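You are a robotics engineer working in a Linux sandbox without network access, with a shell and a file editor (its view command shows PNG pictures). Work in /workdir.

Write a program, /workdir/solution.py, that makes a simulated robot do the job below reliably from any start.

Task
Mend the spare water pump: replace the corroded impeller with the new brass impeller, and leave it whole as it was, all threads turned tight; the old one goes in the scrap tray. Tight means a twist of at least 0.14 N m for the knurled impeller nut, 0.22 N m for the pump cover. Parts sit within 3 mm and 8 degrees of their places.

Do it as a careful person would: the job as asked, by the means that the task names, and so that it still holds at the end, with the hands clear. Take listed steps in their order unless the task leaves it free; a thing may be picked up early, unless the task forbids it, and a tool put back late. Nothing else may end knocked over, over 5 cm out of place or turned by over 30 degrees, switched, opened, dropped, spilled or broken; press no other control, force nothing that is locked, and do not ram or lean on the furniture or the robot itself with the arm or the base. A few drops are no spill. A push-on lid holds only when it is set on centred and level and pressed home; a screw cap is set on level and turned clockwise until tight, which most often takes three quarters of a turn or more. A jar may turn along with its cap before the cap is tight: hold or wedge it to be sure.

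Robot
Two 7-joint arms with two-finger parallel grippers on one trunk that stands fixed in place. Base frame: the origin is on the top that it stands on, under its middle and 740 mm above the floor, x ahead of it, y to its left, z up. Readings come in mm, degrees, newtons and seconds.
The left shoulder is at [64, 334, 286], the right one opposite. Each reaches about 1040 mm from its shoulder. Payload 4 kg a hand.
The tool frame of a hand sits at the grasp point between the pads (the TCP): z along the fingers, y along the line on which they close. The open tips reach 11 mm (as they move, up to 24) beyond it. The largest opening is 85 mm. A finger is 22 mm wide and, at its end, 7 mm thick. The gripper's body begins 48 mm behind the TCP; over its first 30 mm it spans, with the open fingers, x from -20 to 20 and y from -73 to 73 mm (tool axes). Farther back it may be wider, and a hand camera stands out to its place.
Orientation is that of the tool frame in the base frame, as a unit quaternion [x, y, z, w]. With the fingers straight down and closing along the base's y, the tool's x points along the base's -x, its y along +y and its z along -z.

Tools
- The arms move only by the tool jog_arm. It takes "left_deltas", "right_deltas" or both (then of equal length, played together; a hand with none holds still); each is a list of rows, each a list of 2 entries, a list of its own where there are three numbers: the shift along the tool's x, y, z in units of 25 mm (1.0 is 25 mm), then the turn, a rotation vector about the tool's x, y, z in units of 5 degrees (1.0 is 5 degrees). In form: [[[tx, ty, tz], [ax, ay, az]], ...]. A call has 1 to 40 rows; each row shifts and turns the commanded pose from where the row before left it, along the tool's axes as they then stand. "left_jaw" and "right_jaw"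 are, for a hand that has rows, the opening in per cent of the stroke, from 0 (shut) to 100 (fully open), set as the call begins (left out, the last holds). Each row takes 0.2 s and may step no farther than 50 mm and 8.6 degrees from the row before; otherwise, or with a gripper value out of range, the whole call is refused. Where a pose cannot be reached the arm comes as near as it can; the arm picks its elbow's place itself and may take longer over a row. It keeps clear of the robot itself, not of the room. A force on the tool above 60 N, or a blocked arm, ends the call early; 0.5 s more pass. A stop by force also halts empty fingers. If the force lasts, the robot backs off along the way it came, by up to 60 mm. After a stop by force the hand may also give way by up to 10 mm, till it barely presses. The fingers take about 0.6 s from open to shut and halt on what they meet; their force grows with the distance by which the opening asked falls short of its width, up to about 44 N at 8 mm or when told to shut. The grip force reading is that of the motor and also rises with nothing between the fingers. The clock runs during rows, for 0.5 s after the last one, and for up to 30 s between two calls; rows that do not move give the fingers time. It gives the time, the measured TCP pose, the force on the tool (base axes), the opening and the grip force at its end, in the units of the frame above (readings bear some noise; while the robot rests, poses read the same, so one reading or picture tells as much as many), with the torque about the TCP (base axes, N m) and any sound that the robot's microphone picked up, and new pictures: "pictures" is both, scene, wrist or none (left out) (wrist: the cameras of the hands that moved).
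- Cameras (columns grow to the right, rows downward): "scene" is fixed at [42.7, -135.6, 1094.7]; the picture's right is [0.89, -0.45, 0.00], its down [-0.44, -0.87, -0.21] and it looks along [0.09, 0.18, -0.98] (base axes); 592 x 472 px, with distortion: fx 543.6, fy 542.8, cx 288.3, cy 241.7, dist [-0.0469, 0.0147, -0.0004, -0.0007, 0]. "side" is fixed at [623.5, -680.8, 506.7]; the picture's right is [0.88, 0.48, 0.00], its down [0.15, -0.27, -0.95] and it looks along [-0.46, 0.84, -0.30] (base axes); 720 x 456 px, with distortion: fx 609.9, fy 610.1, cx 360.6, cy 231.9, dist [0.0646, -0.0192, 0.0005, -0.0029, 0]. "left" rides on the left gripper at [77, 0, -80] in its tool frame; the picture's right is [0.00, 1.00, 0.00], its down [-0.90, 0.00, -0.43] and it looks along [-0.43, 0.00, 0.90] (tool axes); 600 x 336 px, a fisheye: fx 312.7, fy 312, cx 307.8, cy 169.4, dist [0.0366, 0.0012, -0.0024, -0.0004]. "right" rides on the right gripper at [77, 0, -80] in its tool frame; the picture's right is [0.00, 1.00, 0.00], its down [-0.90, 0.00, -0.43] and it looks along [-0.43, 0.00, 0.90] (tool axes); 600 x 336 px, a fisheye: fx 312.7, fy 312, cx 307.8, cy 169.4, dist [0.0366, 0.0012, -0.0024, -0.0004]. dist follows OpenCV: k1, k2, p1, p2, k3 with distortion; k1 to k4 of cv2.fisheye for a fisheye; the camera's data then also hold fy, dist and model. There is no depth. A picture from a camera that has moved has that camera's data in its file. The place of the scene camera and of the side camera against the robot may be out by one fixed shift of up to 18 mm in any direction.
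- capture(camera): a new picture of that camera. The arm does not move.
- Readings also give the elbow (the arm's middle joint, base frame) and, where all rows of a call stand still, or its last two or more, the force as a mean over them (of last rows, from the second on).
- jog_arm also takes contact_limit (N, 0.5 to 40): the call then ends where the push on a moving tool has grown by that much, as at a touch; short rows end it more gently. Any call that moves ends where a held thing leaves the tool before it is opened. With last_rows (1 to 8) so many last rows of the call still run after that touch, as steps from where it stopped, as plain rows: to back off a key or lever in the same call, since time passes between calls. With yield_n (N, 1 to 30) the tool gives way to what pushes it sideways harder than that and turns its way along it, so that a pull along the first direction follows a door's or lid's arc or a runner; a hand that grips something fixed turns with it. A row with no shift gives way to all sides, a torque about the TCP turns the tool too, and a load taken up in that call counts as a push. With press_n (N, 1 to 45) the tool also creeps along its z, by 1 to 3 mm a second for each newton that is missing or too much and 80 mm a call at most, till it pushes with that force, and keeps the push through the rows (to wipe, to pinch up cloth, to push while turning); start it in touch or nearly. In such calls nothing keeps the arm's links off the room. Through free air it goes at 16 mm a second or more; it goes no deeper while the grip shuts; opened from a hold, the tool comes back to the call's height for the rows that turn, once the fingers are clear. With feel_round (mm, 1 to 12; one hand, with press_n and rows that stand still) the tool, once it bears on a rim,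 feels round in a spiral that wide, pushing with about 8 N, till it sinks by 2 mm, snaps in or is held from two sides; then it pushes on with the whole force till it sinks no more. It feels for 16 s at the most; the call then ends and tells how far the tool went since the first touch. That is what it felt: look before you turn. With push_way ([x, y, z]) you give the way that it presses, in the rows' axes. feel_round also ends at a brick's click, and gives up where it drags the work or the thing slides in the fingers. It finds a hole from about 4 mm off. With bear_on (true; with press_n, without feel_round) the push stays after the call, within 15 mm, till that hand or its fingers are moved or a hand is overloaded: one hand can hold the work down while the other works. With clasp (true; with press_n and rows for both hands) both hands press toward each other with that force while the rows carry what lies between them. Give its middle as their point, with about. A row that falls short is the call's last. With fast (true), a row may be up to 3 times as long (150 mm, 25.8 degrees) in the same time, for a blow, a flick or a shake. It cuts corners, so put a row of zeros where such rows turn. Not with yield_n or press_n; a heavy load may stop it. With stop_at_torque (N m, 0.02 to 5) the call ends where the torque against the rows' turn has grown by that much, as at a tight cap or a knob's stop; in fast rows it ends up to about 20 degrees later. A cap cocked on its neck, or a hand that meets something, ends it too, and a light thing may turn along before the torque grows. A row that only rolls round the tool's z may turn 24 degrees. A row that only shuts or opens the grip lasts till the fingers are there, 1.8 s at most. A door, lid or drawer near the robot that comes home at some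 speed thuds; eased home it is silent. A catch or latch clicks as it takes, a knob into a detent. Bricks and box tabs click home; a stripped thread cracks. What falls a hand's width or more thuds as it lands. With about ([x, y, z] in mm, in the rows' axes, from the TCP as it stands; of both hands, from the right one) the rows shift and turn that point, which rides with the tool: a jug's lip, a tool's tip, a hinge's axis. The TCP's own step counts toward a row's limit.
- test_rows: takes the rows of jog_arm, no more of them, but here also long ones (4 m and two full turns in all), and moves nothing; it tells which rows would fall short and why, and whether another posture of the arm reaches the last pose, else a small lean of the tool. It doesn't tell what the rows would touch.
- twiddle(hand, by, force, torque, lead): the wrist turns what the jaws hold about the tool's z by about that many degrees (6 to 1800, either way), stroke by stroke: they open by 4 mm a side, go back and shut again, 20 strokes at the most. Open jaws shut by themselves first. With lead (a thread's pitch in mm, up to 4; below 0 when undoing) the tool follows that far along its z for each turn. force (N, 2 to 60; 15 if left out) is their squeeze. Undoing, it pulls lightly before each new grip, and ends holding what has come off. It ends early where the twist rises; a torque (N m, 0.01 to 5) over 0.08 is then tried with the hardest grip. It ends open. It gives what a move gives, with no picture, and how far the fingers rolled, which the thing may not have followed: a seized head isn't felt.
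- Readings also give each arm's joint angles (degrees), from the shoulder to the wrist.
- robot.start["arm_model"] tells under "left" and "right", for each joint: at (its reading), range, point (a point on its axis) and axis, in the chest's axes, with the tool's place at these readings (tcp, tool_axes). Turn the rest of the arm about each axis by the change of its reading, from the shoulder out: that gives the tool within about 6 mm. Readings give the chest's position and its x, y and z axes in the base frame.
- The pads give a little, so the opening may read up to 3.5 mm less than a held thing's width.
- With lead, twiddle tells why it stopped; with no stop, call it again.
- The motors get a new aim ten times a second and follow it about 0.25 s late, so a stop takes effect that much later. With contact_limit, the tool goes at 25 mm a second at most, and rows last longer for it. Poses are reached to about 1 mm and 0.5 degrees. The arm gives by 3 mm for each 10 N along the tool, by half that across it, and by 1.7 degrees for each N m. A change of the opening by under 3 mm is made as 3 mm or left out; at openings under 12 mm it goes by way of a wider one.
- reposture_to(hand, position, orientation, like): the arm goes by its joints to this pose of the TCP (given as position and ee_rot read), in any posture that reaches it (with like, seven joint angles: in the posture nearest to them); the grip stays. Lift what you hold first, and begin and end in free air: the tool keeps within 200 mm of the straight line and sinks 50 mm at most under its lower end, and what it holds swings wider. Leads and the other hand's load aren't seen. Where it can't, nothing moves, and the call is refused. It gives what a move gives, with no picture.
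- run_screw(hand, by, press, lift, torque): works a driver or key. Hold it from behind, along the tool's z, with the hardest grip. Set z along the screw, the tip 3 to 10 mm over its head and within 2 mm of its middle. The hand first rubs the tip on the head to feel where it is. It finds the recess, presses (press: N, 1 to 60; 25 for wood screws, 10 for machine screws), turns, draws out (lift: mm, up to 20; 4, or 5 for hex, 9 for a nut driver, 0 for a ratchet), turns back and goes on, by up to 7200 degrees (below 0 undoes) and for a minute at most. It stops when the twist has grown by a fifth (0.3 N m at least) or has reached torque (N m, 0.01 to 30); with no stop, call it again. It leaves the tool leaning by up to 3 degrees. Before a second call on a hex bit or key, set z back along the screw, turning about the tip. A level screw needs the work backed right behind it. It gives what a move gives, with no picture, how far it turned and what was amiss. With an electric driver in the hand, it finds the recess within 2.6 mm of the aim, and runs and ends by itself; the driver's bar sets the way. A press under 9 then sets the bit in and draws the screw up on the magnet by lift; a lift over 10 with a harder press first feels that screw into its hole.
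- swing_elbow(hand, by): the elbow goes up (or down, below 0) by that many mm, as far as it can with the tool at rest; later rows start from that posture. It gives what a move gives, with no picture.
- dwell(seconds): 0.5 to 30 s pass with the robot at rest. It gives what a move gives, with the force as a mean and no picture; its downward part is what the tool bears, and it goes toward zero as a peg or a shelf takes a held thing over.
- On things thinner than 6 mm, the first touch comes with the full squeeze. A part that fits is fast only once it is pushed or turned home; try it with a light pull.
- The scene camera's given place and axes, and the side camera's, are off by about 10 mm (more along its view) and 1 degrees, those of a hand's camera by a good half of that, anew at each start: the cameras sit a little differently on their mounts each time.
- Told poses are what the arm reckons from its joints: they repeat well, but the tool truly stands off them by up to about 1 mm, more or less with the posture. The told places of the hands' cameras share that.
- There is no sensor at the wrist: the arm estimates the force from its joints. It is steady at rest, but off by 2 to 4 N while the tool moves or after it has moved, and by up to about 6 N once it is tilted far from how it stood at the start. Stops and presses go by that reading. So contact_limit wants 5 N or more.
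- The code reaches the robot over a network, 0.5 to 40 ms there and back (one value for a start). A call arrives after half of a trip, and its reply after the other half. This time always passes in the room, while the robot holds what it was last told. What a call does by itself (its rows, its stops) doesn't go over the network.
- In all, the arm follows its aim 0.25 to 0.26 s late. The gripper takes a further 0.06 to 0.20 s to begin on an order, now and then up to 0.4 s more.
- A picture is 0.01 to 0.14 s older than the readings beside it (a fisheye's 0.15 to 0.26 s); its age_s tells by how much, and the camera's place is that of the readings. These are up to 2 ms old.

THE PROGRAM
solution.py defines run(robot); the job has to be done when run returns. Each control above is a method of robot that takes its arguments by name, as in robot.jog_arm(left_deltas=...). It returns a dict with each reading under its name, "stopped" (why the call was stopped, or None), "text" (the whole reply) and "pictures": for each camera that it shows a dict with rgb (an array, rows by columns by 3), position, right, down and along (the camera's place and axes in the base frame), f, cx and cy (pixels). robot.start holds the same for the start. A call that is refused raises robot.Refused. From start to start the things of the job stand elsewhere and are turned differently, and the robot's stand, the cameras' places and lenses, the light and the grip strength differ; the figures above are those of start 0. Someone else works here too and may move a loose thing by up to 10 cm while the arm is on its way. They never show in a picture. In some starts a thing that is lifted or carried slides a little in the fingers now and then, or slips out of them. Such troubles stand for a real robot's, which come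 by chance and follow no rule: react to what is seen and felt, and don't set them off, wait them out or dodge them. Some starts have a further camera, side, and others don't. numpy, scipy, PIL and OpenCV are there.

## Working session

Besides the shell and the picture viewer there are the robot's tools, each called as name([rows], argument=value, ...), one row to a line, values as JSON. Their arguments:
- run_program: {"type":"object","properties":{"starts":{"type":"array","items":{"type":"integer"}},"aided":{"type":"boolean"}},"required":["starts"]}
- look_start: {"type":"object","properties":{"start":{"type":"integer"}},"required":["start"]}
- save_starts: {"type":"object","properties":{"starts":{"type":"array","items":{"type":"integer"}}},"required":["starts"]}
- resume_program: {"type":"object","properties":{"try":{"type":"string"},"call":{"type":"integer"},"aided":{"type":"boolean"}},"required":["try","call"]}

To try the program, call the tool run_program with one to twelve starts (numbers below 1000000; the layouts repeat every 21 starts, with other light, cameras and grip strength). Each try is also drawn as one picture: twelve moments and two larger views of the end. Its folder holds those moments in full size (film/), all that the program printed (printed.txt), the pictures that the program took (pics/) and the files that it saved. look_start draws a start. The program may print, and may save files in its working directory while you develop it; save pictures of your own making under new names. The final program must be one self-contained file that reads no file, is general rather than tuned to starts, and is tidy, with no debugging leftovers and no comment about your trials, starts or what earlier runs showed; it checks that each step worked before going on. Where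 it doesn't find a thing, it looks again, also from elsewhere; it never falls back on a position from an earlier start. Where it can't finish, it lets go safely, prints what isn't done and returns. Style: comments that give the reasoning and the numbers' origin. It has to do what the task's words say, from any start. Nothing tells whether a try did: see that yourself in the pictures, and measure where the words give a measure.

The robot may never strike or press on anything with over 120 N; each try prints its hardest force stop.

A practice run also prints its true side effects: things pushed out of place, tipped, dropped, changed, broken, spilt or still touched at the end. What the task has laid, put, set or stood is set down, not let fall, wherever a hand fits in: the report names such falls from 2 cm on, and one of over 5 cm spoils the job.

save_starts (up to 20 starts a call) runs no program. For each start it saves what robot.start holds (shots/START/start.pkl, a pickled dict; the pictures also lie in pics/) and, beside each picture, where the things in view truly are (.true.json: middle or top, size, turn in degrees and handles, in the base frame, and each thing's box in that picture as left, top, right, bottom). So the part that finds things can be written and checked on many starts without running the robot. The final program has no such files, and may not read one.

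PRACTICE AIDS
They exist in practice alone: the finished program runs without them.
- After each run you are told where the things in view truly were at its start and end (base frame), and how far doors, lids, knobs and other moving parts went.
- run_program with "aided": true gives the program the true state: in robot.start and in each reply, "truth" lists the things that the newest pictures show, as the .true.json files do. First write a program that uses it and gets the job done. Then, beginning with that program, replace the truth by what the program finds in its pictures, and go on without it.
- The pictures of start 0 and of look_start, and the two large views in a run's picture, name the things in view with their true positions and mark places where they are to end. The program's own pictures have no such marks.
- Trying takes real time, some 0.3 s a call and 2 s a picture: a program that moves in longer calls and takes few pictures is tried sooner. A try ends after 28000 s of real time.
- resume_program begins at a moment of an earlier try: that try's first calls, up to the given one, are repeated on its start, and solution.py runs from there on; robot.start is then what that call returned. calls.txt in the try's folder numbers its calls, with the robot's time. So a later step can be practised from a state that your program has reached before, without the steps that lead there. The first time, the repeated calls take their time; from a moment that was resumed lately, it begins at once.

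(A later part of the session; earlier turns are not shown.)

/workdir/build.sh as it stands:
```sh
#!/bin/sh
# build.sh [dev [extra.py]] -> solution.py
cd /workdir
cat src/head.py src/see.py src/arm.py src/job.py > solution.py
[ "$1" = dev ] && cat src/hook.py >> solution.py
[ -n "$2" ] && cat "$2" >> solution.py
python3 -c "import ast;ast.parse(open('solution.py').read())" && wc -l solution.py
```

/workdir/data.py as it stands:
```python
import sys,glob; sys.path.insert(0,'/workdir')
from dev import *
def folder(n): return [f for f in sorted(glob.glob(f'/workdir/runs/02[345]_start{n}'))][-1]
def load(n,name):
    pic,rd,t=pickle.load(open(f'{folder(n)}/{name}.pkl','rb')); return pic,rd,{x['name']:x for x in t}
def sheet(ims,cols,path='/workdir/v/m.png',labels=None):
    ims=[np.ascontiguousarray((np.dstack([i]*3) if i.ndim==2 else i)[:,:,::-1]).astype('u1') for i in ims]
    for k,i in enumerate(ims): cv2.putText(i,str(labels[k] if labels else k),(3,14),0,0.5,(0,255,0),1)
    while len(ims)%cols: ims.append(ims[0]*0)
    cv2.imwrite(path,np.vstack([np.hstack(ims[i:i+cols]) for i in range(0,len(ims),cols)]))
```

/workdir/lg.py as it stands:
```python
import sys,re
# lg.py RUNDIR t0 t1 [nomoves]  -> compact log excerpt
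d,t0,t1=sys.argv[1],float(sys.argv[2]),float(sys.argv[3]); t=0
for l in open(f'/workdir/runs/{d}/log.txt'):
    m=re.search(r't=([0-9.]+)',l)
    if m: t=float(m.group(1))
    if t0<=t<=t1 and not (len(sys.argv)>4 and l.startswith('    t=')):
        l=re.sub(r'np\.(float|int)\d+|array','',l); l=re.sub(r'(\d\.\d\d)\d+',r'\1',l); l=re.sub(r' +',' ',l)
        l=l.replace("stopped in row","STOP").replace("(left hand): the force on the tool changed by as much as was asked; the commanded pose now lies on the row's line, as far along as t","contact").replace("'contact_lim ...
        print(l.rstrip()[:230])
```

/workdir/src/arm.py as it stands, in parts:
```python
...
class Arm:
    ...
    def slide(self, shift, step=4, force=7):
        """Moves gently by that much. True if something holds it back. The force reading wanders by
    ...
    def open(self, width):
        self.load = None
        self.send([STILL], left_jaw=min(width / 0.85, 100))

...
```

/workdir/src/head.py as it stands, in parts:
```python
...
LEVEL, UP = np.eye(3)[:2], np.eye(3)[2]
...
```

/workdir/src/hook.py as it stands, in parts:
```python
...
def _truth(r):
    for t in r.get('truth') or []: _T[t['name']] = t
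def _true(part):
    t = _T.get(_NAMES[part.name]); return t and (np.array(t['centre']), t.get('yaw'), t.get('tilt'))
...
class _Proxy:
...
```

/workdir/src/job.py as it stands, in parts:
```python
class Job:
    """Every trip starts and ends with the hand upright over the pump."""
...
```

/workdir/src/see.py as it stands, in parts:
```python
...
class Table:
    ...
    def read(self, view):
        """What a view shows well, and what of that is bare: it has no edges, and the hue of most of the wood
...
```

run_program(starts=[258,252,201,205,206,247,268,270,272,275,276,277], aided=true)

```text
start 258: the program ran to its end; ended at 44 s after 101 calls; force stops 0; side effects: none; picture: runs/045_start258/film.png
truly, at the start (base frame, mm): new brass impeller middle [185.0, -283.0, 12.0], turned -2.0 degrees; pump cover middle [20.0, -200.0, 169.0], turned 0.0 degrees; scrap tray top [210.0, -180.0, 4.0], turned -90.0 degrees; leaflet middle [322.0, 116.0, 133.0], turned -8.0 degrees; yoke middle [386.0, -195.0, 19.0], turned 0.0 degrees; small enamel cup middle [490.0, -230.0, 17.0], turned 0.0 degrees; feed auger middle [465.0, -324.0, 24.0], turned 0.0 degrees; grinding ring middle [608.0, -327.0, 37.0], turned 0.0 degrees; scrap tray middle [210.0, -180.0, 11.0], turned 0.0 degrees
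truly, at the end (base frame, mm): new brass impeller middle [185.0, -283.0, 12.0], turned -2.0 degrees; pump cover middle [20.0, -200.0, 169.0], turned 0.0 degrees; scrap tray top [210.0, -180.0, 4.0], turned -90.0 degrees; scrap tray middle [210.0, -180.0, 11.0], turned 0.0 degrees; yoke middle [386.0, -195.0, 19.0], turned 0.0 degrees
[  20.8 -200.9] (np.float64(-15.0), np.float64(75.0)) [94.5, 33.3, 0.8, 72.9, -0.6, 74.0, -123.8] 637.0
The pump is mended.
t=44 | {'reach': 64, 'look': 10}

start 252: the program ran to its end; ended at 63 s after 106 calls; force stops 0; side effects: none; picture: runs/045_start252/film.png
truly, at the start (base frame, mm): new brass impeller middle [262.0, -32.0, 12.0], turned 66.0 degrees; pump cover middle [150.0, -130.0, 169.0], turned 90.0 degrees; scrap tray top [130.0, 60.0, 4.0], turned 0.0 degrees
truly, at the end (base frame, mm): new brass impeller middle [262.0, -32.0, 12.0], turned 66.0 degrees; pump cover middle [150.0, -130.0, 169.0], turned 90.0 degrees; scrap tray top [130.0, 60.0, 4.0], turned 0.0 degrees; scrap tray middle [130.0, 60.0, 11.0], turned 90.0 degrees; yoke middle [145.0, 236.0, 19.0], turned 90.0 degrees
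[ 149.4 -129.1] (np.float64(-187.5), np.float64(37.5)) [70.4, 25.5, -12.8, 87.0, 6.1, 68.1, -9.5] 665.9
The pump is mended.
t=63 | {'reach': 65, 'look': 11}

start 201: the program ran to its end; ended at 59 s after 106 calls; force stops 0; side effects: none; picture: runs/045_start201/film.png
truly, at the start (base frame, mm): new brass impeller middle [266.0, -10.0, 12.0], turned 86.0 degrees; pump cover middle [150.0, -130.0, 169.0], turned 90.0 degrees; scrap tray top [130.0, 60.0, 4.0], turned 0.0 degrees
truly, at the end (base frame, mm): new brass impeller middle [266.0, -10.0, 12.0], turned 86.0 degrees; pump cover middle [150.0, -130.0, 169.0], turned 90.0 degrees; scrap tray top [130.0, 60.0, 4.0], turned 0.0 degrees; scrap tray middle [130.0, 60.0, 11.0], turned 90.0 degrees; leaflet middle [-201.0, 12.0, 133.0], turned 88.0 degrees; yoke middle [145.0, 236.0, 19.0], turned 90.0 degrees
[ 150.7 -129.7] (np.float64(-187.5), np.float64(37.5)) [71.7, 25.4, -10.5, 86.9, 5.0, 68.1, -8.1] 665.9
The pump is mended.
t=58 | {'reach': 65, 'look': 11}

start 205: the program ran to its end; ended at 46 s after 101 calls; force stops 0; side effects: none; picture: runs/045_start205/film.png
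truly, at the start (base frame, mm): new brass impeller middle [174.0, -321.0, 12.0], turned -37.0 degrees; pump cover middle [20.0, -200.0, 169.0], turned 0.0 degrees; scrap tray top [210.0, -180.0, 4.0], turned -90.0 degrees; leaflet middle [309.0, 13.0, 133.0], turned -7.0 degrees; feed auger middle [465.0, -324.0, 24.0], turned 0.0 degrees
truly, at the end (base frame, mm): new brass impeller middle [174.0, -321.0, 12.0], turned -37.0 degrees; pump cover middle [20.0, -200.0, 169.0], turned 0.0 degrees; scrap tray top [210.0, -180.0, 4.0], turned -90.0 degrees; scrap tray middle [210.0, -180.0, 11.0], turned 0.0 degrees; leaflet middle [309.0, 13.0, 133.0], turned -7.0 degrees; yoke middle [386.0, -195.0, 19.0], turned 0.0 degrees
[  20.9 -201.2] (np.float64(-15.0), np.float64(75.0)) [110.6, 35.0, 29.9, 73.6, -17.1, 76.0, -111.2] 629.0
The pump is mended.
t=46 | {'reach': 64, 'look': 10}

start 206: the program ran to its end; ended at 49 s after 101 calls; force stops 0; side effects: none; picture: runs/045_start206/film.png
truly, at the start (base frame, mm): new brass impeller middle [288.0, -93.0, 12.0], turned 112.0 degrees; pump cover middle [150.0, -130.0, 169.0], turned 90.0 degrees; scrap tray top [130.0, 60.0, 4.0], turned 0.0 degrees
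truly, at the end (base frame, mm): new brass impeller middle [288.0, -93.0, 12.0], turned 112.0 degrees; pump cover middle [150.0, -130.0, 169.0], turned 90.0 degrees; scrap tray top [130.0, 60.0, 4.0], turned 0.0 degrees; scrap tray middle [130.0, 60.0, 11.0], turned 90.0 degrees; leaflet middle [-189.0, 96.0, 133.0], turned 83.0 degrees; yoke middle [145.0, 236.0, 19.0], turned 90.0 degrees
[ 148.6 -129.7] (np.float64(-187.5), np.float64(37.5)) [67.9, 26.0, -16.7, 86.7, 8.0, 68.4, -10.9] 664.9
The pump is mended.
t=49 | {'reach': 64, 'look': 10}

start 247: the program ran to its end; ended at 48 s after 101 calls; force stops 0; side effects: none; picture: runs/045_start247/film.png
truly, at the start (base frame, mm): new brass impeller middle [174.0, -321.0, 12.0], turned -37.0 degrees; pump cover middle [20.0, -200.0, 169.0], turned 0.0 degrees; scrap tray top [210.0, -180.0, 4.0], turned -90.0 degrees; feed auger middle [465.0, -324.0, 24.0], turned 0.0 degrees; leaflet middle [309.0, 13.0, 133.0], turned -7.0 degrees; grinding ring middle [608.0, -327.0, 37.0], turned 0.0 degrees; small enamel cup middle [490.0, -230.0, 17.0], turned 0.0 degrees
truly, at the end (base frame, mm): new brass impeller middle [174.0, -321.0, 12.0], turned -37.0 degrees; pump cover middle [20.0, -200.0, 169.0], turned 0.0 degrees; scrap tray top [210.0, -180.0, 4.0], turned -90.0 degrees; scrap tray middle [210.0, -180.0, 11.0], turned 0.0 degrees; leaflet middle [309.0, 13.0, 133.0], turned -7.0 degrees; yoke middle [386.0, -195.0, 19.0], turned 0.0 degrees
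[  21.5 -199.5] (np.float64(-15.0), np.float64(75.0)) [91.4, 33.2, -4.6, 73.4, 2.5, 73.4, -125.9] 638.2
The pump is mended.
t=48 | {'reach': 64, 'look': 10}

start 268: the program ran to its end; ended at 41 s after 101 calls; force stops 0; side effects: none; picture: runs/045_start268/film.png
truly, at the start (base frame, mm): new brass impeller middle [174.0, -321.0, 12.0], turned -37.0 degrees; pump cover middle [20.0, -200.0, 169.0], turned 0.0 degrees; scrap tray top [210.0, -180.0, 4.0], turned -90.0 degrees; leaflet middle [309.0, 13.0, 133.0], turned -7.0 degrees; yoke middle [386.0, -195.0, 19.0], turned 0.0 degrees; feed auger middle [465.0, -324.0, 24.0], turned 0.0 degrees; small enamel cup middle [490.0, -230.0, 17.0], turned 0.0 degrees; scrap tray middle [210.0, -180.0, 11.0], turned 0.0 degrees
truly, at the end (base frame, mm): new brass impeller middle [174.0, -321.0, 12.0], turned -37.0 degrees; pump cover middle [20.0, -200.0, 169.0], turned 0.0 degrees; scrap tray top [210.0, -180.0, 4.0], turned -90.0 degrees; scrap tray middle [210.0, -180.0, 11.0], turned 0.0 degrees; leaflet middle [309.0, 13.0, 133.0], turned -7.0 degrees; yoke middle [386.0, -195.0, 19.0], turned 0.0 degrees
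[  20.2 -201.3] (np.float64(-15.0), np.float64(75.0)) [94.1, 33.4, -0.1, 72.7, 0.2, 73.9, -124.3] 637.1
The pump is mended.
t=41 | {'reach': 64, 'look': 10}

start 270: the program ran to its end; ended at 49 s after 101 calls; force stops 0; side effects: none; picture: runs/045_start270/film.png
truly, at the start (base frame, mm): new brass impeller middle [157.0, -326.0, 12.0], turned -17.0 degrees; pump cover middle [20.0, -200.0, 169.0], turned 0.0 degrees; scrap tray top [210.0, -180.0, 4.0], turned -90.0 degrees; leaflet middle [332.0, 48.0, 133.0], turned -16.0 degrees; yoke middle [386.0, -195.0, 19.0], turned 0.0 degrees; small enamel cup middle [490.0, -230.0, 17.0], turned 0.0 degrees; feed auger middle [465.0, -324.0, 24.0], turned 0.0 degrees
truly, at the end (base frame, mm): new brass impeller middle [157.0, -326.0, 12.0], turned -17.0 degrees; pump cover middle [20.0, -200.0, 169.0], turned 0.0 degrees; scrap tray top [210.0, -180.0, 4.0], turned -90.0 degrees; scrap tray middle [210.0, -180.0, 11.0], turned 0.0 degrees; leaflet middle [332.0, 48.0, 133.0], turned -16.0 degrees; yoke middle [386.0, -195.0, 19.0], turned 0.0 degrees
[  20.3 -199.6] (np.float64(-15.0), np.float64(75.0)) [94.8, 33.2, 1.2, 73.3, -0.7, 73.7, -123.5] 637.9
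The pump is mended.
t=49 | {'reach': 64, 'look': 10}

start 272: the program ran to its end; ended at 47 s after 101 calls; force stops 0; side effects: none; picture: runs/045_start272/film.png
truly, at the start (base frame, mm): new brass impeller middle [209.0, -305.0, 12.0], turned 0.0 degrees; pump cover middle [20.0, -200.0, 169.0], turned 0.0 degrees; scrap tray top [210.0, -180.0, 4.0], turned -90.0 degrees; leaflet middle [364.0, 90.0, 133.0], turned 16.0 degrees; feed auger middle [465.0, -324.0, 24.0], turned 0.0 degrees; yoke middle [386.0, -195.0, 19.0], turned 0.0 degrees; small enamel cup middle [490.0, -230.0, 17.0], turned 0.0 degrees
truly, at the end (base frame, mm): new brass impeller middle [209.0, -305.0, 12.0], turned 0.0 degrees; pump cover middle [20.0, -200.0, 169.0], turned 0.0 degrees; scrap tray top [210.0, -180.0, 4.0], turned -90.0 degrees; scrap tray middle [210.0, -180.0, 11.0], turned 0.0 degrees; yoke middle [386.0, -195.0, 19.0], turned 0.0 degrees
[  19.4 -201.2] (np.float64(-15.0), np.float64(75.0)) [111.0, 35.0, 30.3, 73.9, -17.4, 75.7, -111.1] 628.3
The pump is mended.
t=47 | {'reach': 64, 'look': 10}

start 275: the program ran to its end; ended at 43 s after 101 calls; force stops 0; side effects: none; picture: runs/045_start275/film.png
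truly, at the start (base frame, mm): new brass impeller middle [244.0, -289.0, 12.0], turned -33.0 degrees; pump cover middle [20.0, -200.0, 169.0], turned 0.0 degrees; scrap tray top [210.0, -180.0, 4.0], turned -90.0 degrees; leaflet middle [334.0, 123.0, 133.0], turned -18.0 degrees; yoke middle [386.0, -195.0, 19.0], turned 0.0 degrees; feed auger middle [465.0, -324.0, 24.0], turned 0.0 degrees; small enamel cup middle [490.0, -230.0, 17.0], turned 0.0 degrees
truly, at the end (base frame, mm): new brass impeller middle [244.0, -289.0, 12.0], turned -33.0 degrees; pump cover middle [20.0, -200.0, 169.0], turned 0.0 degrees; scrap tray top [210.0, -180.0, 4.0], turned -90.0 degrees; scrap tray middle [210.0, -180.0, 11.0], turned 0.0 degrees; yoke middle [386.0, -195.0, 19.0], turned 0.0 degrees
[  20.4 -201. ] (np.float64(-15.0), np.float64(75.0)) [93.3, 33.3, -1.4, 73.2, 1.0, 73.5, -125.0] 638.0
The pump is mended.
t=43 | {'reach': 64, 'look': 10}

start 276: the program ran to its end; ended at 47 s after 101 calls; force stops 0; side effects: none; picture: runs/045_start276/film.png
truly, at the start (base frame, mm): new brass impeller middle [168.0, -278.0, 12.0], turned 5.0 degrees; pump cover middle [20.0, -200.0, 169.0], turned 0.0 degrees; scrap tray top [210.0, -180.0, 4.0], turned -90.0 degrees; leaflet middle [370.0, 91.0, 133.0], turned 9.0 degrees; yoke middle [386.0, -195.0, 19.0], turned 0.0 degrees; small enamel cup middle [490.0, -230.0, 17.0], turned 0.0 degrees; feed auger middle [465.0, -324.0, 24.0], turned 0.0 degrees
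truly, at the end (base frame, mm): new brass impeller middle [168.0, -278.0, 12.0], turned 5.0 degrees; pump cover middle [20.0, -200.0, 169.0], turned 0.0 degrees; scrap tray top [210.0, -180.0, 4.0], turned -90.0 degrees; scrap tray middle [210.0, -180.0, 11.0], turned 0.0 degrees; yoke middle [386.0, -195.0, 19.0], turned 0.0 degrees
[  19.9 -201.1] (np.float64(-15.0), np.float64(75.0)) [110.1, 34.8, 28.8, 73.9, -16.5, 75.5, -111.4] 630.1
The pump is mended.
t=47 | {'reach': 64, 'look': 10}

start 277: the program ran to its end; ended at 46 s after 101 calls; force stops 0; side effects: none; picture: runs/045_start277/film.png
truly, at the start (base frame, mm): new brass impeller middle [205.0, -289.0, 12.0], turned -4.0 degrees; pump cover middle [20.0, -200.0, 169.0], turned 0.0 degrees; scrap tray top [210.0, -180.0, 4.0], turned -90.0 degrees; leaflet middle [294.0, 67.0, 133.0], turned 18.0 degrees; feed auger middle [465.0, -324.0, 24.0], turned 0.0 degrees
truly, at the end (base frame, mm): new brass impeller middle [205.0, -289.0, 12.0], turned -4.0 degrees; pump cover middle [20.0, -200.0, 169.0], turned 0.0 degrees; scrap tray top [210.0, -180.0, 4.0], turned -90.0 degrees; scrap tray middle [210.0, -180.0, 11.0], turned 0.0 degrees; leaflet middle [294.0, 67.0, 133.0], turned 18.0 degrees; yoke middle [386.0, -195.0, 19.0], turned 0.0 degrees
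[  20.1 -200.7] (np.float64(-15.0), np.float64(75.0)) [94.3, 33.2, 0.4, 73.1, -0.3, 73.6, -123.9] 638.1
The pump is mended.
t=46 | {'reach': 64, 'look': 10}
```

```bash
cd /workdir && cp -r src src_046 && ./build.sh
```

```text
1610 solution.py
```

run_program(starts=[1000,1001,1002,1003,1004,1005,1006,1007,1008,1009,1010,1011])

```text
start 1000: the program ran to its end; ended at 678 s after 508 calls; force stops 0; side effects: none; picture: runs/046_start1000/film.png
truly, at the start (base frame, mm): new brass impeller middle [232.0, 53.0, 12.0], turned 76.0 degrees; pump cover middle [150.0, -130.0, 169.0], turned 90.0 degrees; scrap tray top [130.0, 60.0, 4.0], turned 0.0 degrees; feed auger middle [274.0, 315.0, 24.0], turned 90.0 degrees; scrap tray middle [130.0, 60.0, 11.0], turned 90.0 degrees; yoke middle [145.0, 236.0, 19.0], turned 90.0 degrees
truly, at the end (base frame, mm): new brass impeller middle [150.0, -130.0, 140.0], turned 1.0 degrees; pump cover middle [150.0, -130.0, 169.0], turned -175.0 degrees; corroded impeller middle [132.0, 57.0, 16.0], turned 135.0 degrees; scrap tray top [130.0, 60.0, 4.0], turned 0.0 degrees; scrap tray middle [130.0, 60.0, 11.0], turned 90.0 degrees
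The impeller nut is tight: 0.29 N m.
The pump cover is tight: 0.84 N m.
The pump is mended.

start 1001: the program ran to its end; ended at 293 s after 239 calls; force stops 0; side effects: none; picture: runs/046_start1001/film.png
truly, at the start (base frame, mm): new brass impeller middle [255.0, -9.0, 12.0], turned 95.0 degrees; pump cover middle [150.0, -130.0, 169.0], turned 90.0 degrees; scrap tray top [130.0, 60.0, 4.0], turned 0.0 degrees
truly, at the end (base frame, mm): new brass impeller middle [255.0, -9.0, 12.0], turned 95.0 degrees; pump cover middle [150.0, -130.0, 173.0], turned -87.0 degrees; scrap tray top [130.0, 60.0, 4.0], turned 0.0 degrees; scrap tray middle [130.0, 60.0, 11.0], turned 90.0 degrees
Looking again: the pump cover slipped from the fingers.
Stopped: the pump cover does not come off. Not done: unscrew the cover; lift out the diffuser ring; unscrew the nut; find the shaft; put the corroded impeller in the scrap tray; fit the brass impeller; screw the nut tight; put the diffuser ring back; screw the cover tight; see that the corroded impeller is still in the tray; lift the hand clear.

start 1002: the program ran to its end; ended at 690 s after 502 calls; force stops 0; side effects: none; picture: runs/046_start1002/film.png
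truly, at the start (base frame, mm): new brass impeller middle [249.0, -19.0, 12.0], turned 101.0 degrees; pump cover middle [150.0, -130.0, 169.0], turned 90.0 degrees; scrap tray top [130.0, 60.0, 4.0], turned 0.0 degrees
truly, at the end (base frame, mm): new brass impeller middle [150.0, -130.0, 140.0], turned 180.0 degrees; pump cover middle [150.0, -130.0, 169.0], turned -90.0 degrees; corroded impeller middle [132.0, 59.0, 16.0], turned 45.0 degrees; scrap tray top [130.0, 60.0, 4.0], turned 0.0 degrees; scrap tray middle [130.0, 60.0, 11.0], turned 90.0 degrees
The impeller nut is tight: 0.44 N m.
The pump cover is tight: 1.30 N m.
The pump is mended.

start 1003: the program ran to its end; ended at 1387 s after 2669 calls; force stops 0; side effects: none; picture: runs/046_start1003/film.png
truly, at the start (base frame, mm): new brass impeller middle [174.0, -321.0, 12.0], turned -37.0 degrees; pump cover middle [20.0, -200.0, 169.0], turned 0.0 degrees; scrap tray top [210.0, -180.0, 4.0], turned -90.0 degrees; leaflet middle [309.0, 13.0, 133.0], turned -7.0 degrees; yoke middle [386.0, -195.0, 19.0], turned 0.0 degrees; small enamel cup middle [490.0, -230.0, 17.0], turned 0.0 degrees; feed auger middle [465.0, -324.0, 24.0], turned 0.0 degrees; grinding ring middle [608.0, -327.0, 37.0], turned 0.0 degrees; scrap tray middle [210.0, -180.0, 11.0], turned 0.0 degrees
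truly, at the end (base frame, mm): new brass impeller middle [20.0, -200.0, 140.0], turned 1.0 degrees; diffuser ring middle [19.0, -201.0, 155.0], turned 1.0 degrees; knurled impeller nut middle [20.0, -200.0, 159.0], turned 97.0 degrees; pump cover middle [-150.0, -260.0, 29.0], turned -88.0 degrees; corroded impeller middle [211.0, -181.0, 16.0], turned 1.0 degrees; scrap tray top [210.0, -180.0, 4.0], turned -90.0 degrees; scrap tray middle [210.0, -180.0, 11.0], turned 0.0 degrees; leaflet middle [309.0, 13.0, 133.0], turned -7.0 degrees
Looking again: the pump cover slipped from the fingers.
Looking again: the fingers missed the brass impeller.
The impeller nut is tight: 0.29 N m.
Looking again: the pump cover slipped from the fingers.
Stopped: 12 tries with the pump cover have failed. Not done: screw the cover tight; see that the corroded impeller is still in the tray; lift the hand clear.

start 1004: the program ran to its end; ended at 683 s after 507 calls; force stops 0; side effects: none; picture: runs/046_start1004/film.png
truly, at the start (base frame, mm): new brass impeller middle [288.0, -93.0, 12.0], turned 112.0 degrees; pump cover middle [150.0, -130.0, 169.0], turned 90.0 degrees; scrap tray top [130.0, 60.0, 4.0], turned 0.0 degrees
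truly, at the end (base frame, mm): new brass impeller middle [150.0, -130.0, 140.0], turned -2.0 degrees; pump cover middle [150.0, -130.0, 169.0], turned -179.0 degrees; corroded impeller middle [138.0, 57.0, 16.0], turned 44.0 degrees; scrap tray top [130.0, 60.0, 4.0], turned 0.0 degrees; scrap tray middle [130.0, 60.0, 11.0], turned 90.0 degrees
The impeller nut is tight: 0.50 N m.
The pump cover is tight: 1.19 N m.
The pump is mended.

start 1005: the program ran to its end; ended at 1133 s after 946 calls; force stops 0; side effects: none; picture: runs/046_start1005/film.png
truly, at the start (base frame, mm): new brass impeller middle [157.0, -326.0, 12.0], turned -17.0 degrees; pump cover middle [20.0, -200.0, 169.0], turned 0.0 degrees; scrap tray top [210.0, -180.0, 4.0], turned -90.0 degrees; leaflet middle [332.0, 48.0, 133.0], turned -16.0 degrees; yoke middle [386.0, -195.0, 19.0], turned 0.0 degrees; small enamel cup middle [490.0, -230.0, 17.0], turned 0.0 degrees; feed auger middle [465.0, -324.0, 24.0], turned 0.0 degrees
truly, at the end (base frame, mm): new brass impeller middle [20.0, -200.0, 140.0], turned 91.0 degrees; pump cover middle [20.0, -200.0, 169.0], turned -47.0 degrees; corroded impeller middle [210.0, -180.0, 16.0], turned 0.0 degrees; scrap tray top [210.0, -180.0, 4.0], turned -90.0 degrees; scrap tray middle [210.0, -180.0, 11.0], turned 0.0 degrees
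Looking again: the impeller nut slipped from the fingers.
Looking again: the fingers missed the brass impeller.
The impeller nut is tight: 0.41 N m.
Looking again: the diffuser ring slipped from the fingers.
The pump cover is tight: 0.84 N m.
The pump is mended.

start 1006: the program ran to its end; ended at 768 s after 539 calls; force stops 0; side effects: none; picture: runs/046_start1006/film.png
truly, at the start (base frame, mm): new brass impeller middle [279.0, 12.0, 12.0], turned 82.0 degrees; pump cover middle [150.0, -130.0, 169.0], turned 90.0 degrees; scrap tray top [130.0, 60.0, 4.0], turned 0.0 degrees
truly, at the end (base frame, mm): new brass impeller middle [150.0, -130.0, 140.0], turned -1.0 degrees; pump cover middle [150.0, -130.0, 169.0], turned 179.0 degrees; corroded impeller middle [139.0, 56.0, 16.0], turned 135.0 degrees; scrap tray top [130.0, 60.0, 4.0], turned 0.0 degrees; scrap tray middle [130.0, 60.0, 11.0], turned 90.0 degrees
Looking again: the brass impeller slipped from the fingers.
The impeller nut is tight: 0.29 N m.
The pump cover is tight: 0.93 N m.
The pump is mended.

start 1007: the program ran to its end; ended at 937 s after 807 calls; force stops 0; side effects: none; picture: runs/046_start1007/film.png
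truly, at the start (base frame, mm): new brass impeller middle [209.0, -305.0, 12.0], turned 0.0 degrees; pump cover middle [20.0, -200.0, 169.0], turned 0.0 degrees; scrap tray top [210.0, -180.0, 4.0], turned -90.0 degrees; leaflet middle [364.0, 90.0, 133.0], turned 16.0 degrees; feed auger middle [465.0, -324.0, 24.0], turned 0.0 degrees
truly, at the end (base frame, mm): new brass impeller middle [20.0, -200.0, 140.0], turned 2.0 degrees; pump cover middle [20.0, -200.0, 169.0], turned -46.0 degrees; corroded impeller middle [210.0, -183.0, 16.0], turned 2.0 degrees; scrap tray top [210.0, -180.0, 4.0], turned -90.0 degrees; scrap tray middle [210.0, -180.0, 11.0], turned 0.0 degrees
Looking again: the fingers missed the brass impeller.
The impeller nut is tight: 0.29 N m.
The pump cover is tight: 0.79 N m.
The pump is mended.

start 1008: the program ran to its end; ended at 802 s after 584 calls; force stops 0; side effects: none; picture: runs/046_start1008/film.png
truly, at the start (base frame, mm): new brass impeller middle [262.0, -32.0, 12.0], turned 66.0 degrees; pump cover middle [150.0, -130.0, 169.0], turned 90.0 degrees; scrap tray top [130.0, 60.0, 4.0], turned 0.0 degrees
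truly, at the end (base frame, mm): new brass impeller middle [150.0, -130.0, 140.0], turned 1.0 degrees; pump cover middle [150.0, -130.0, 169.0], turned -179.0 degrees; corroded impeller middle [138.0, 57.0, 16.0], turned 135.0 degrees; scrap tray top [130.0, 60.0, 4.0], turned 0.0 degrees; scrap tray middle [130.0, 60.0, 11.0], turned 90.0 degrees
The impeller nut is tight: 0.29 N m.
The pump cover is tight: 0.80 N m.
The pump is mended.

start 1009: the program ran to its end; ended at 760 s after 555 calls; force stops 0; side effects: none; picture: runs/046_start1009/film.png
truly, at the start (base frame, mm): new brass impeller middle [254.0, -56.0, 12.0], turned 65.0 degrees; pump cover middle [150.0, -130.0, 169.0], turned 90.0 degrees; scrap tray top [130.0, 60.0, 4.0], turned 0.0 degrees
truly, at the end (base frame, mm): new brass impeller middle [150.0, -130.0, 140.0], turned 0.0 degrees; pump cover middle [150.0, -130.0, 169.0], turned 175.0 degrees; corroded impeller middle [132.0, 59.0, 16.0], turned 46.0 degrees; scrap tray top [130.0, 60.0, 4.0], turned 0.0 degrees; scrap tray middle [130.0, 60.0, 11.0], turned 90.0 degrees; leaflet middle [-211.0, -18.0, 133.0], turned 75.0 degrees
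Looking again: the diffuser ring slipped from the fingers.
The impeller nut is tight: 0.42 N m.
The pump cover is tight: 0.94 N m.
The pump is mended.

start 1010: the program ran to its end; ended at 813 s after 742 calls; force stops 0; side effects: none; picture: runs/046_start1010/film.png
truly, at the start (base frame, mm): new brass impeller middle [244.0, -289.0, 12.0], turned -33.0 degrees; pump cover middle [20.0, -200.0, 169.0], turned 0.0 degrees; scrap tray top [210.0, -180.0, 4.0], turned -90.0 degrees; leaflet middle [334.0, 123.0, 133.0], turned -18.0 degrees; feed auger middle [465.0, -324.0, 24.0], turned 0.0 degrees; yoke middle [386.0, -195.0, 19.0], turned 0.0 degrees
truly, at the end (base frame, mm): new brass impeller middle [20.0, -200.0, 140.0], turned 1.0 degrees; pump cover middle [20.0, -200.0, 169.0], turned -45.0 degrees; corroded impeller middle [210.0, -177.0, 16.0], turned 1.0 degrees; scrap tray top [210.0, -180.0, 4.0], turned -90.0 degrees; scrap tray middle [210.0, -180.0, 11.0], turned 0.0 degrees
The impeller nut is tight: 0.33 N m.
The pump cover is tight: 1.26 N m.
The pump is mended.

start 1011: the program ran to its end; ended at 801 s after 724 calls; force stops 0; side effects: none; picture: runs/046_start1011/film.png
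truly, at the start (base frame, mm): new brass impeller middle [168.0, -278.0, 12.0], turned 5.0 degrees; pump cover middle [20.0, -200.0, 169.0], turned 0.0 degrees; scrap tray top [210.0, -180.0, 4.0], turned -90.0 degrees; leaflet middle [370.0, 91.0, 133.0], turned 9.0 degrees
truly, at the end (base frame, mm): new brass impeller middle [20.0, -200.0, 140.0], turned 1.0 degrees; pump cover middle [20.0, -200.0, 169.0], turned -46.0 degrees; corroded impeller middle [208.0, -178.0, 16.0], turned 0.0 degrees; scrap tray top [210.0, -180.0, 4.0], turned -90.0 degrees; scrap tray middle [210.0, -180.0, 11.0], turned 0.0 degrees
The impeller nut is tight: 0.36 N m.
The pump cover is tight: 1.26 N m.
The pump is mended.
```

```bash
cd /workdir && ls runs/046_start1001 runs/046_start1001/pics | head -50 && grep -n -v test_rows runs/046_start1001/calls.txt | sed -n '62,190p' | cut -c1-210 | head -130
```

```text
runs/046_start1001:
calls.txt
film
film.png
pics
printed.txt
solution.py

runs/046_start1001/pics:
000_left.json
000_left.png
000_right.json
000_right.png
000_scene.json
000_scene.png
000_side.json
000_side.png
017_left.json
017_left.png
025_left.json
025_left.png
031_left.json
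031_left.png
037_left.json
037_left.png
070_left.json
070_left.png
074_left.json
074_left.png
079_left.json
079_left.png
083_left.json
083_left.png
088_left.json
088_left.png
092_left.json
092_left.png
097_left.json
097_left.png
101_left.json
101_left.png
136_left.json
136_left.png
142_left.json
142_left.png
148_left.json
148_left.png
154_left.json
154_left.png
164_left.json
145:145 118.6 s jog_arm
146:146 119.3 s jog_arm
147:147 119.4 s capture
148:148 125.5 s jog_arm
150:150 129.5 s jog_arm
151:151 130.2 s jog_arm
152:152 130.3 s capture
153:153 134.2 s jog_arm
155:155 137.0 s jog_arm
156:156 137.7 s jog_arm
157:157 137.7 s capture
158:158 141.3 s jog_arm
160:160 143.1 s jog_arm
161:161 143.9 s jog_arm
162:162 143.9 s capture
163:163 145.9 s jog_arm
164:164 147.0 s jog_arm
165:165 149.3 s jog_arm
166:166 150.0 s jog_arm
167:167 150.7 s jog_arm
168:168 153.7 s jog_arm
169:169 155.3 s jog_arm
170:170 158.7 s jog_arm
171:171 159.7 s jog_arm
172:172 163.1 s jog_arm
173:173 163.9 s jog_arm
174:174 165.3 s jog_arm
175:175 168.8 s jog_arm
176:176 170.6 s jog_arm
177:177 174.2 s jog_arm
178:178 174.9 s jog_arm
179:179 176.4 s jog_arm
180:180 179.9 s jog_arm
181:181 181.2 s jog_arm
182:182 182.1 s jog_arm
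183:183 185.7 s jog_arm
184:184 186.5 s jog_arm
185:185 188.1 s jog_arm
186:186 191.5 s jog_arm
187:187 192.9 s jog_arm
188:188 194.1 s jog_arm
189:189 195.1 s jog_arm
190:190 196.0 s jog_arm
191:191 197.1 s jog_arm
192:192 203.5 s jog_arm
193:193 204.2 s jog_arm
194:194 204.2 s capture
195:195 206.4 s jog_arm
196:196 207.1 s jog_arm
197:197 207.2 s capture
198:198 210.0 s jog_arm
199:199 210.8 s jog_arm
200:200 210.8 s capture
201:201 211.8 s jog_arm
202:202 218.1 s jog_arm
203:203 218.9 s jog_arm
204:204 219.6 s jog_arm
205:205 222.5 s jog_arm
206:206 224.0 s jog_arm
207:207 228.2 s jog_arm
208:208 229.4 s jog_arm
209:209 230.3 s jog_arm
210:210 233.9 s jog_arm
211:211 234.6 s jog_arm
212:212 236.1 s jog_arm
213:213 240.1 s jog_arm
214:214 241.4 s jog_arm
215:215 242.5 s jog_arm
216:216 246.1 s jog_arm
217:217 246.8 s jog_arm
218:218 248.5 s jog_arm
219:219 251.9 s jog_arm
220:220 253.2 s jog_arm
221:221 254.1 s jog_arm
222:222 257.7 s jog_arm
223:223 258.4 s jog_arm
224:224 260.0 s jog_arm
225:225 263.5 s jog_arm
226:226 264.8 s jog_arm
227:227 265.7 s jog_arm
228:228 269.2 s jog_arm
229:229 269.9 s jog_arm
230:230 271.5 s jog_arm
231:231 275.0 s jog_arm
232:232 276.2 s jog_arm
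233:233 277.2 s jog_arm
234:234 280.7 s jog_arm
235:235 281.4 s jog_arm
236:236 283.0 s jog_arm
237:237 284.1 s jog_arm
238:238 285.0 s jog_arm
239:239 292.5 s jog_arm
```

```bash
cd /workdir && ./build.sh dev && grep -l "fingers missed the brass" runs/0[34]*/printed.txt | tr '\n' ' '; ls runs/046_start1001/pics | grep png | tail -8 | tr '\n' ' '; python3 - <<'E'
import sys; sys.path.insert(0,'/workdir')
import glob,cv2
from data import sheet
fs=sorted(glob.glob('runs/046_start1001/pics/*left.png'))[-3:]
sheet([cv2.imread(f)[...,::-1].copy() for f in fs],3,labels=[f[-12:] for f in fs])
E
```

```text
1709 solution.py
runs/030_start4/printed.txt runs/033_start1/printed.txt runs/035_start102/printed.txt runs/035_start108/printed.txt runs/039_start212/printed.txt runs/039_start213/printed.txt runs/039_start216/printed.txt runs/039_start217/printed.txt runs/040_start233/printed.txt runs/041_start238/printed.txt runs/042_start249/printed.txt runs/046_start1003/printed.txt runs/046_start1005/printed.txt runs/046_start1007/printed.txt 154_left.png 164_left.png 170_left.png 176_left.png 182_left.png 220_left.png 223_left.png 226_left.png 
```

View /workdir/v/m.png

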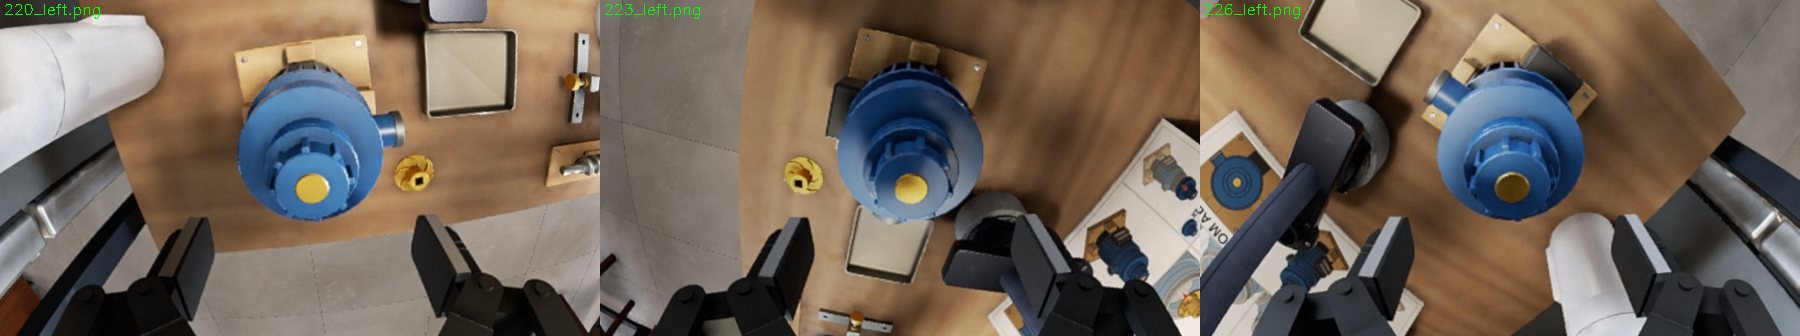

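run_program(starts=[1001,1003,1007], aided=true)

```text
start 1001: the program ran to its end; ended at 791 s after 546 calls; force stops 0; side effects: none; picture: runs/047_start1001/film.png
truly, at the start (base frame, mm): new brass impeller middle [255.0, -9.0, 12.0], turned 95.0 degrees; pump cover middle [150.0, -130.0, 169.0], turned 90.0 degrees; scrap tray top [130.0, 60.0, 4.0], turned 0.0 degrees
truly, at the end (base frame, mm): new brass impeller middle [150.0, -130.0, 140.0], turned 1.0 degrees; pump cover middle [150.0, -130.0, 169.0], turned 177.0 degrees; corroded impeller middle [132.0, 59.0, 16.0], turned 135.0 degrees; scrap tray top [130.0, 60.0, 4.0], turned 0.0 degrees; scrap tray middle [130.0, 60.0, 11.0], turned 90.0 degrees
The impeller nut is tight: 0.57 N m.
The pump cover is tight: 0.92 N m.
The pump is mended.
t=791 | {'reach': 105, 'look': 42} | t=434 FALSE spot:impeller nu

start 1003: the program ran to its end; ended at 868 s after 818 calls; force stops 0; side effects: none; picture: runs/047_start1003/film.png
truly, at the start (base frame, mm): new brass impeller middle [174.0, -321.0, 12.0], turned -37.0 degrees; pump cover middle [20.0, -200.0, 169.0], turned 0.0 degrees; scrap tray top [210.0, -180.0, 4.0], turned -90.0 degrees; leaflet middle [309.0, 13.0, 133.0], turned -7.0 degrees; yoke middle [386.0, -195.0, 19.0], turned 0.0 degrees; small enamel cup middle [490.0, -230.0, 17.0], turned 0.0 degrees; feed auger middle [465.0, -324.0, 24.0], turned 0.0 degrees; grinding ring middle [608.0, -327.0, 37.0], turned 0.0 degrees; scrap tray middle [210.0, -180.0, 11.0], turned 0.0 degrees
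truly, at the end (base frame, mm): new brass impeller middle [20.0, -200.0, 140.0], turned 1.0 degrees; pump cover middle [20.0, -200.0, 169.0], turned 44.0 degrees; corroded impeller middle [208.0, -182.0, 16.0], turned 1.0 degrees; scrap tray top [210.0, -180.0, 4.0], turned -90.0 degrees; scrap tray middle [210.0, -180.0, 11.0], turned 0.0 degrees; leaflet middle [309.0, 13.0, 133.0], turned -7.0 degrees
The impeller nut is tight: 0.46 N m.
The pump cover is tight: 0.62 N m.
The pump is mended.
t=868 | {'reach': 150, 'look': 35}

start 1007: the program ran to its end; ended at 910 s after 798 calls; force stops 0; side effects: none; picture: runs/047_start1007/film.png
truly, at the start (base frame, mm): new brass impeller middle [209.0, -305.0, 12.0], turned 0.0 degrees; pump cover middle [20.0, -200.0, 169.0], turned 0.0 degrees; scrap tray top [210.0, -180.0, 4.0], turned -90.0 degrees; leaflet middle [364.0, 90.0, 133.0], turned 16.0 degrees; feed auger middle [465.0, -324.0, 24.0], turned 0.0 degrees
truly, at the end (base frame, mm): new brass impeller middle [20.0, -200.0, 140.0], turned 2.0 degrees; pump cover middle [20.0, -200.0, 169.0], turned -47.0 degrees; corroded impeller middle [211.0, -173.0, 16.0], turned 3.0 degrees; scrap tray top [210.0, -180.0, 4.0], turned -90.0 degrees; scrap tray middle [210.0, -180.0, 11.0], turned 0.0 degrees
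Looking again: the brass impeller slipped from the fingers.
The impeller nut is tight: 0.33 N m.
The pump cover is tight: 0.73 N m.
The pump is mended.
t=910 | {'reach': 114, 'look': 45}
```

```bash
cd /workdir && cat x_042.py; cat x_head.py | head -30; python3 lg.py 047_start1001 175 205 | cut -c1-190; cat runs/046_start1001/pics/226_left.json | head -c 700
```

```text
# ---- experiment: let parts go off-centre over the pump's head (dev only)
_DONE = set(); _R = []
def _maybe_drop(self):
    arm = self.arm; part = arm.load.part
    if not _R:
        _R.append(np.random.default_rng(int(abs(sum(self.robot.start['left_joint angles'])) * 10) + 3))
        _R.append([('imp','bra'), ('dif','bra')][int(_R[0].integers(2))])
    if part.name[:3] in _R[1] and part.name not in _DONE and arm.load.straight:
        _DONE.add(part.name); self.leave()
        r = _R[0].uniform(4, 9 if part.radius > 30 else 15 if part.radius > 20 else 25); a = _R[0].uniform(0, 360); hold = arm.load
        arm.move(np.r_[self.axis + r * bearing(a), hold.carry])
        arm.open(hold.width + 4); arm.send([STILL] * 4); arm.load = hold
        _NOTE.append(f"t={arm.read['time_s']:.0f} DROP {part.name[:8]} r{r:.0f}")
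        raise Slip(f'(dropped {part.name})')
for _n in ('lay', 'seat'):
    def _mk(f):
        def g(self, *a, **k):
            _maybe_drop(self); return f(self, *a, **k)
        return g
    setattr(Job, _n, _mk(getattr(Job, _n)))
_steps = Job.steps
Job.steps = lambda self: _steps(self)
_reaches = Arm.reaches
def _reaches2(self, *way):
    if _N['reach'] > 800 or self.read['time_s'] > 1900: raise Trouble('gym cap')
    return _reaches(self, *way)
Arm.reaches = _reaches2

# ---- experiment: let parts go off-centre over the pump's head (dev only)
_DONE = set(); _R = []
def _maybe_drop(self):
    arm = self.arm; part = arm.load.part
    if not _R:
        _R.append(np.random.default_rng(int(abs(sum(self.robot.start['left_joint angles'])) * 10) + __SEED__))
        _R.append([__A__, __B__][int(_R[0].integers(2))])
    if part.name[:3] in _R[1] and part.name not in _DONE and arm.load.straight:
        _DONE.add(part.name); self.leave()
        r = _R[0].uniform(5, 20 if part.radius > 30 else 32); a = _R[0].uniform(0, 360); hold = arm.load
        arm.move(np.r_[self.axis + r * bearing(a), hold.carry])
        arm.open(hold.width + 4); arm.send([STILL] * 4); arm.load = hold
        _NOTE.append(f"t={arm.read['time_s']:.0f} DROP {part.name[:8]} r{r:.0f}")
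        raise Slip(f'(dropped {part.name})')
for _n in ('lay', 'seat'):
    def _mk(f):
        def g(self, *a, **k):
            _maybe_drop(self); return f(self, *a, **k)
        return g
    setattr(Job, _n, _mk(getattr(Job, _n)))
_steps = Job.steps
Job.steps = lambda self: _steps(self)[:11]
_reaches = Arm.reaches
def _reaches2(self, *way):
    if _N['reach'] > 650 or self.read['time_s'] > 1500: raise Trouble('gym cap')
    return _reaches(self, *way)
Arm.reaches = _reaches2
 t=176.4 n=1 {jaw: 0} p=[ 150. -130.3 191.3] d=[ 0.3 -0.1 -0.4] yaw=-188 F=[-0.6, 1.5, 1.9] Tz=0.15 w=55.5 g=41.0
 t=179.9 n=10 p=[ 149.5 -130.2 192.6] d=[-0.2 -0. 0.8] yaw=38 F=[0.7, 5.5, 3.0] Tz=0.15 w=55.5 g=42.3 J=[119, 42, 70, 94, -41, 73, -80] E=595.0
 t=181.2 n=4 {cl: 7} p=[ 149.5 -130.2 192.6] d=[-0.2 -0. -7.2] yaw=38 F=[1.5, 2.7, -0.1] Tz=0.24 w=55.5 g=41.0 STOP 4 contacth
 t=182.1 n=1 {jaw: 80.82} p=[ 149.4 -130.3 192.7] d=[-0.3 -0.1 0.1] yaw=38 F=[0.6, 1.3, 0.5] Tz=0.22 w=68.8 g=0.0
 t=185.7 n=10 p=[ 149.7 -129.9 192.7] d=[0. 0.3 0.1] yaw=-188 F=[-0.4, 1.8, 0.8] Tz=0.09 w=68.8 g=0.0 J=[39, 51, -77, 91, 50, 79, 66] E=556.2
 t=186.4 n=1 p=[ 149.7 -129.9 192.7] d=[ 0.1 0.3 -0.4] yaw=-188 F=[-0.5, 1.8, 0.8] Tz=0.09 w=68.8 g=0.0
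 t=188.1 n=1 {jaw: 0} p=[ 149.7 -130.1 192.8] d=[ 0.1 0.1 -0.3] yaw=-188 F=[-0.6, 2.2, 0.9] Tz=0.05 w=55.5 g=41.9
 t=191.5 n=10 p=[ 149.2 -130.2 193. ] d=[-0.4 -0. -0.1] yaw=38 F=[0.8, 2.5, 0.7] Tz=0.05 w=55.5 g=41.7 J=[119, 42, 69, 94, -41, 73, -80] E=596.0
 t=192.9 n=4 {cl: 7} p=[ 149.6 -129.8 200.4] d=[ 0. 0.4 -0.7] yaw=38 F=[-0.5, 1.6, -2.6] Tz=0.11 w=55.5 g=42.1
 AXIS None [ 149.5 -130.2] [-2.69, 4.34, -9.74, 0.55, 0.35, 0.2] ((-187.5), (37.5)) (([ 150., -130., 181.]), -90.0, 0)
 t=194.6 n=5 {cl: 7} p=[ 149.9 -129.9 223.3] d=[0.3 0.3 0.3] yaw=38 F=[-0.8, 1.2, -3.4] Tz=0.03 w=55.5 g=41.8
>> lay_aside:pump cover t=195
 ROUTE [ 260.2 -278.5] slant 0 (0, 54.7, 4, (([ 260.2, -278.5, 121.5]), (-52.5), 0)) tests {'ok': 1}
 t=199.3 n=19 p=[ 260.3 -278.3 120.8] d=[ 0.1 0.2 -0.7] yaw=-52 F=[-0.2, 1.4, 0.5] Tz=0.17 w=55.2 g=39.9 J=[72, 54, 1, 54, -1, 72, -19] E=530.1
 t=202.7 n=14 {cl: 7} p=[ 260. -278.3 66.8] d=[-0.2 0.2 -0.2] yaw=-52 F=[0.3, 1.2, 1.2] Tz=-0.02 w=55.2 g=40.3 J=[72, 58, 1, 57, -1, 65, -19] E=509.9
 t=204.7 n=10 {cl: 7} p=[ 260.4 -278.6 48.5] d=[ 0.2 -0.1 19.5] yaw=-52 F=[-0.3, 0.8, 0.4] Tz=0.12 w=55.2 g=40.9 J=[72, 59, 1, 58, -1, 63, -19] E=500.9 STOP 8 contacth
{"position": [210.2, -81.9, 334.6], "right": [0.6111, -0.7916, 0.0001], "down": [-0.7151, -0.552, 0.429], "along": [-0.3395, -0.2623, -0.9033], "f": 312.7, "cx": 307.8, "cy": 169.4, "fy": 312.0, "dist": [0.0366, 0.0012, -0.0024, -0.0004], "model": "fisheye", "age_s": 0.233}
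```

```bash
cd /workdir && ls shots | head -3 && python3 - <<'E'
import pickle,json,numpy as np
s=pickle.load(open('shots/0/start.pkl','rb'))
m=json.loads(json.dumps(s['arm_model'],default=lambda a:np.asarray(a).tolist()))
open('x_resume.py','w').write(f'''
# ---- resume helper (dev only)
class _Start:
    def __init__(s, r):
        s._r = r; s.start = dict(r.start); s.start['arm_model'] = {m!r}
        s.start['pictures'] = dict(r.capture(camera='scene')['pictures'])
    def __getattr__(s, n): return getattr(s._r, n)
def _resumed(robot, axis, yaws, tray):
    J = Job(_Proxy(_Start(robot))); J.axis, J.yaws, J.tray = np.array(axis, float), yaws, np.array(tray, float); return J
''')
E
cat x_resume.py > x_r1.py; cat >> x_r1.py <<'E'
def run(robot):
    print(robot.start['text'][:900]); print(list(robot.start))
    J = _resumed(robot, (150, -130), (-187.5, 37.5), (130, 60)); arm = J.arm
    def tr():
        r = robot.capture(camera='left'); _truth(r); print(arm.place, arm.read['left_ft_force'], arm.width, _true(J.cover))
    tr()
    print(arm.slide(8 * UP, step=2)); tr()
    print(arm.slide(8 * UP, step=2)); tr()
    print(arm.slide(8 * UP, step=2, force=14)); tr()
    print(arm.slide(8 * UP, step=2, force=25)); tr()
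E
./build.sh dev x_r1.py
```

```text
0
1
10
1728 solution.py
```

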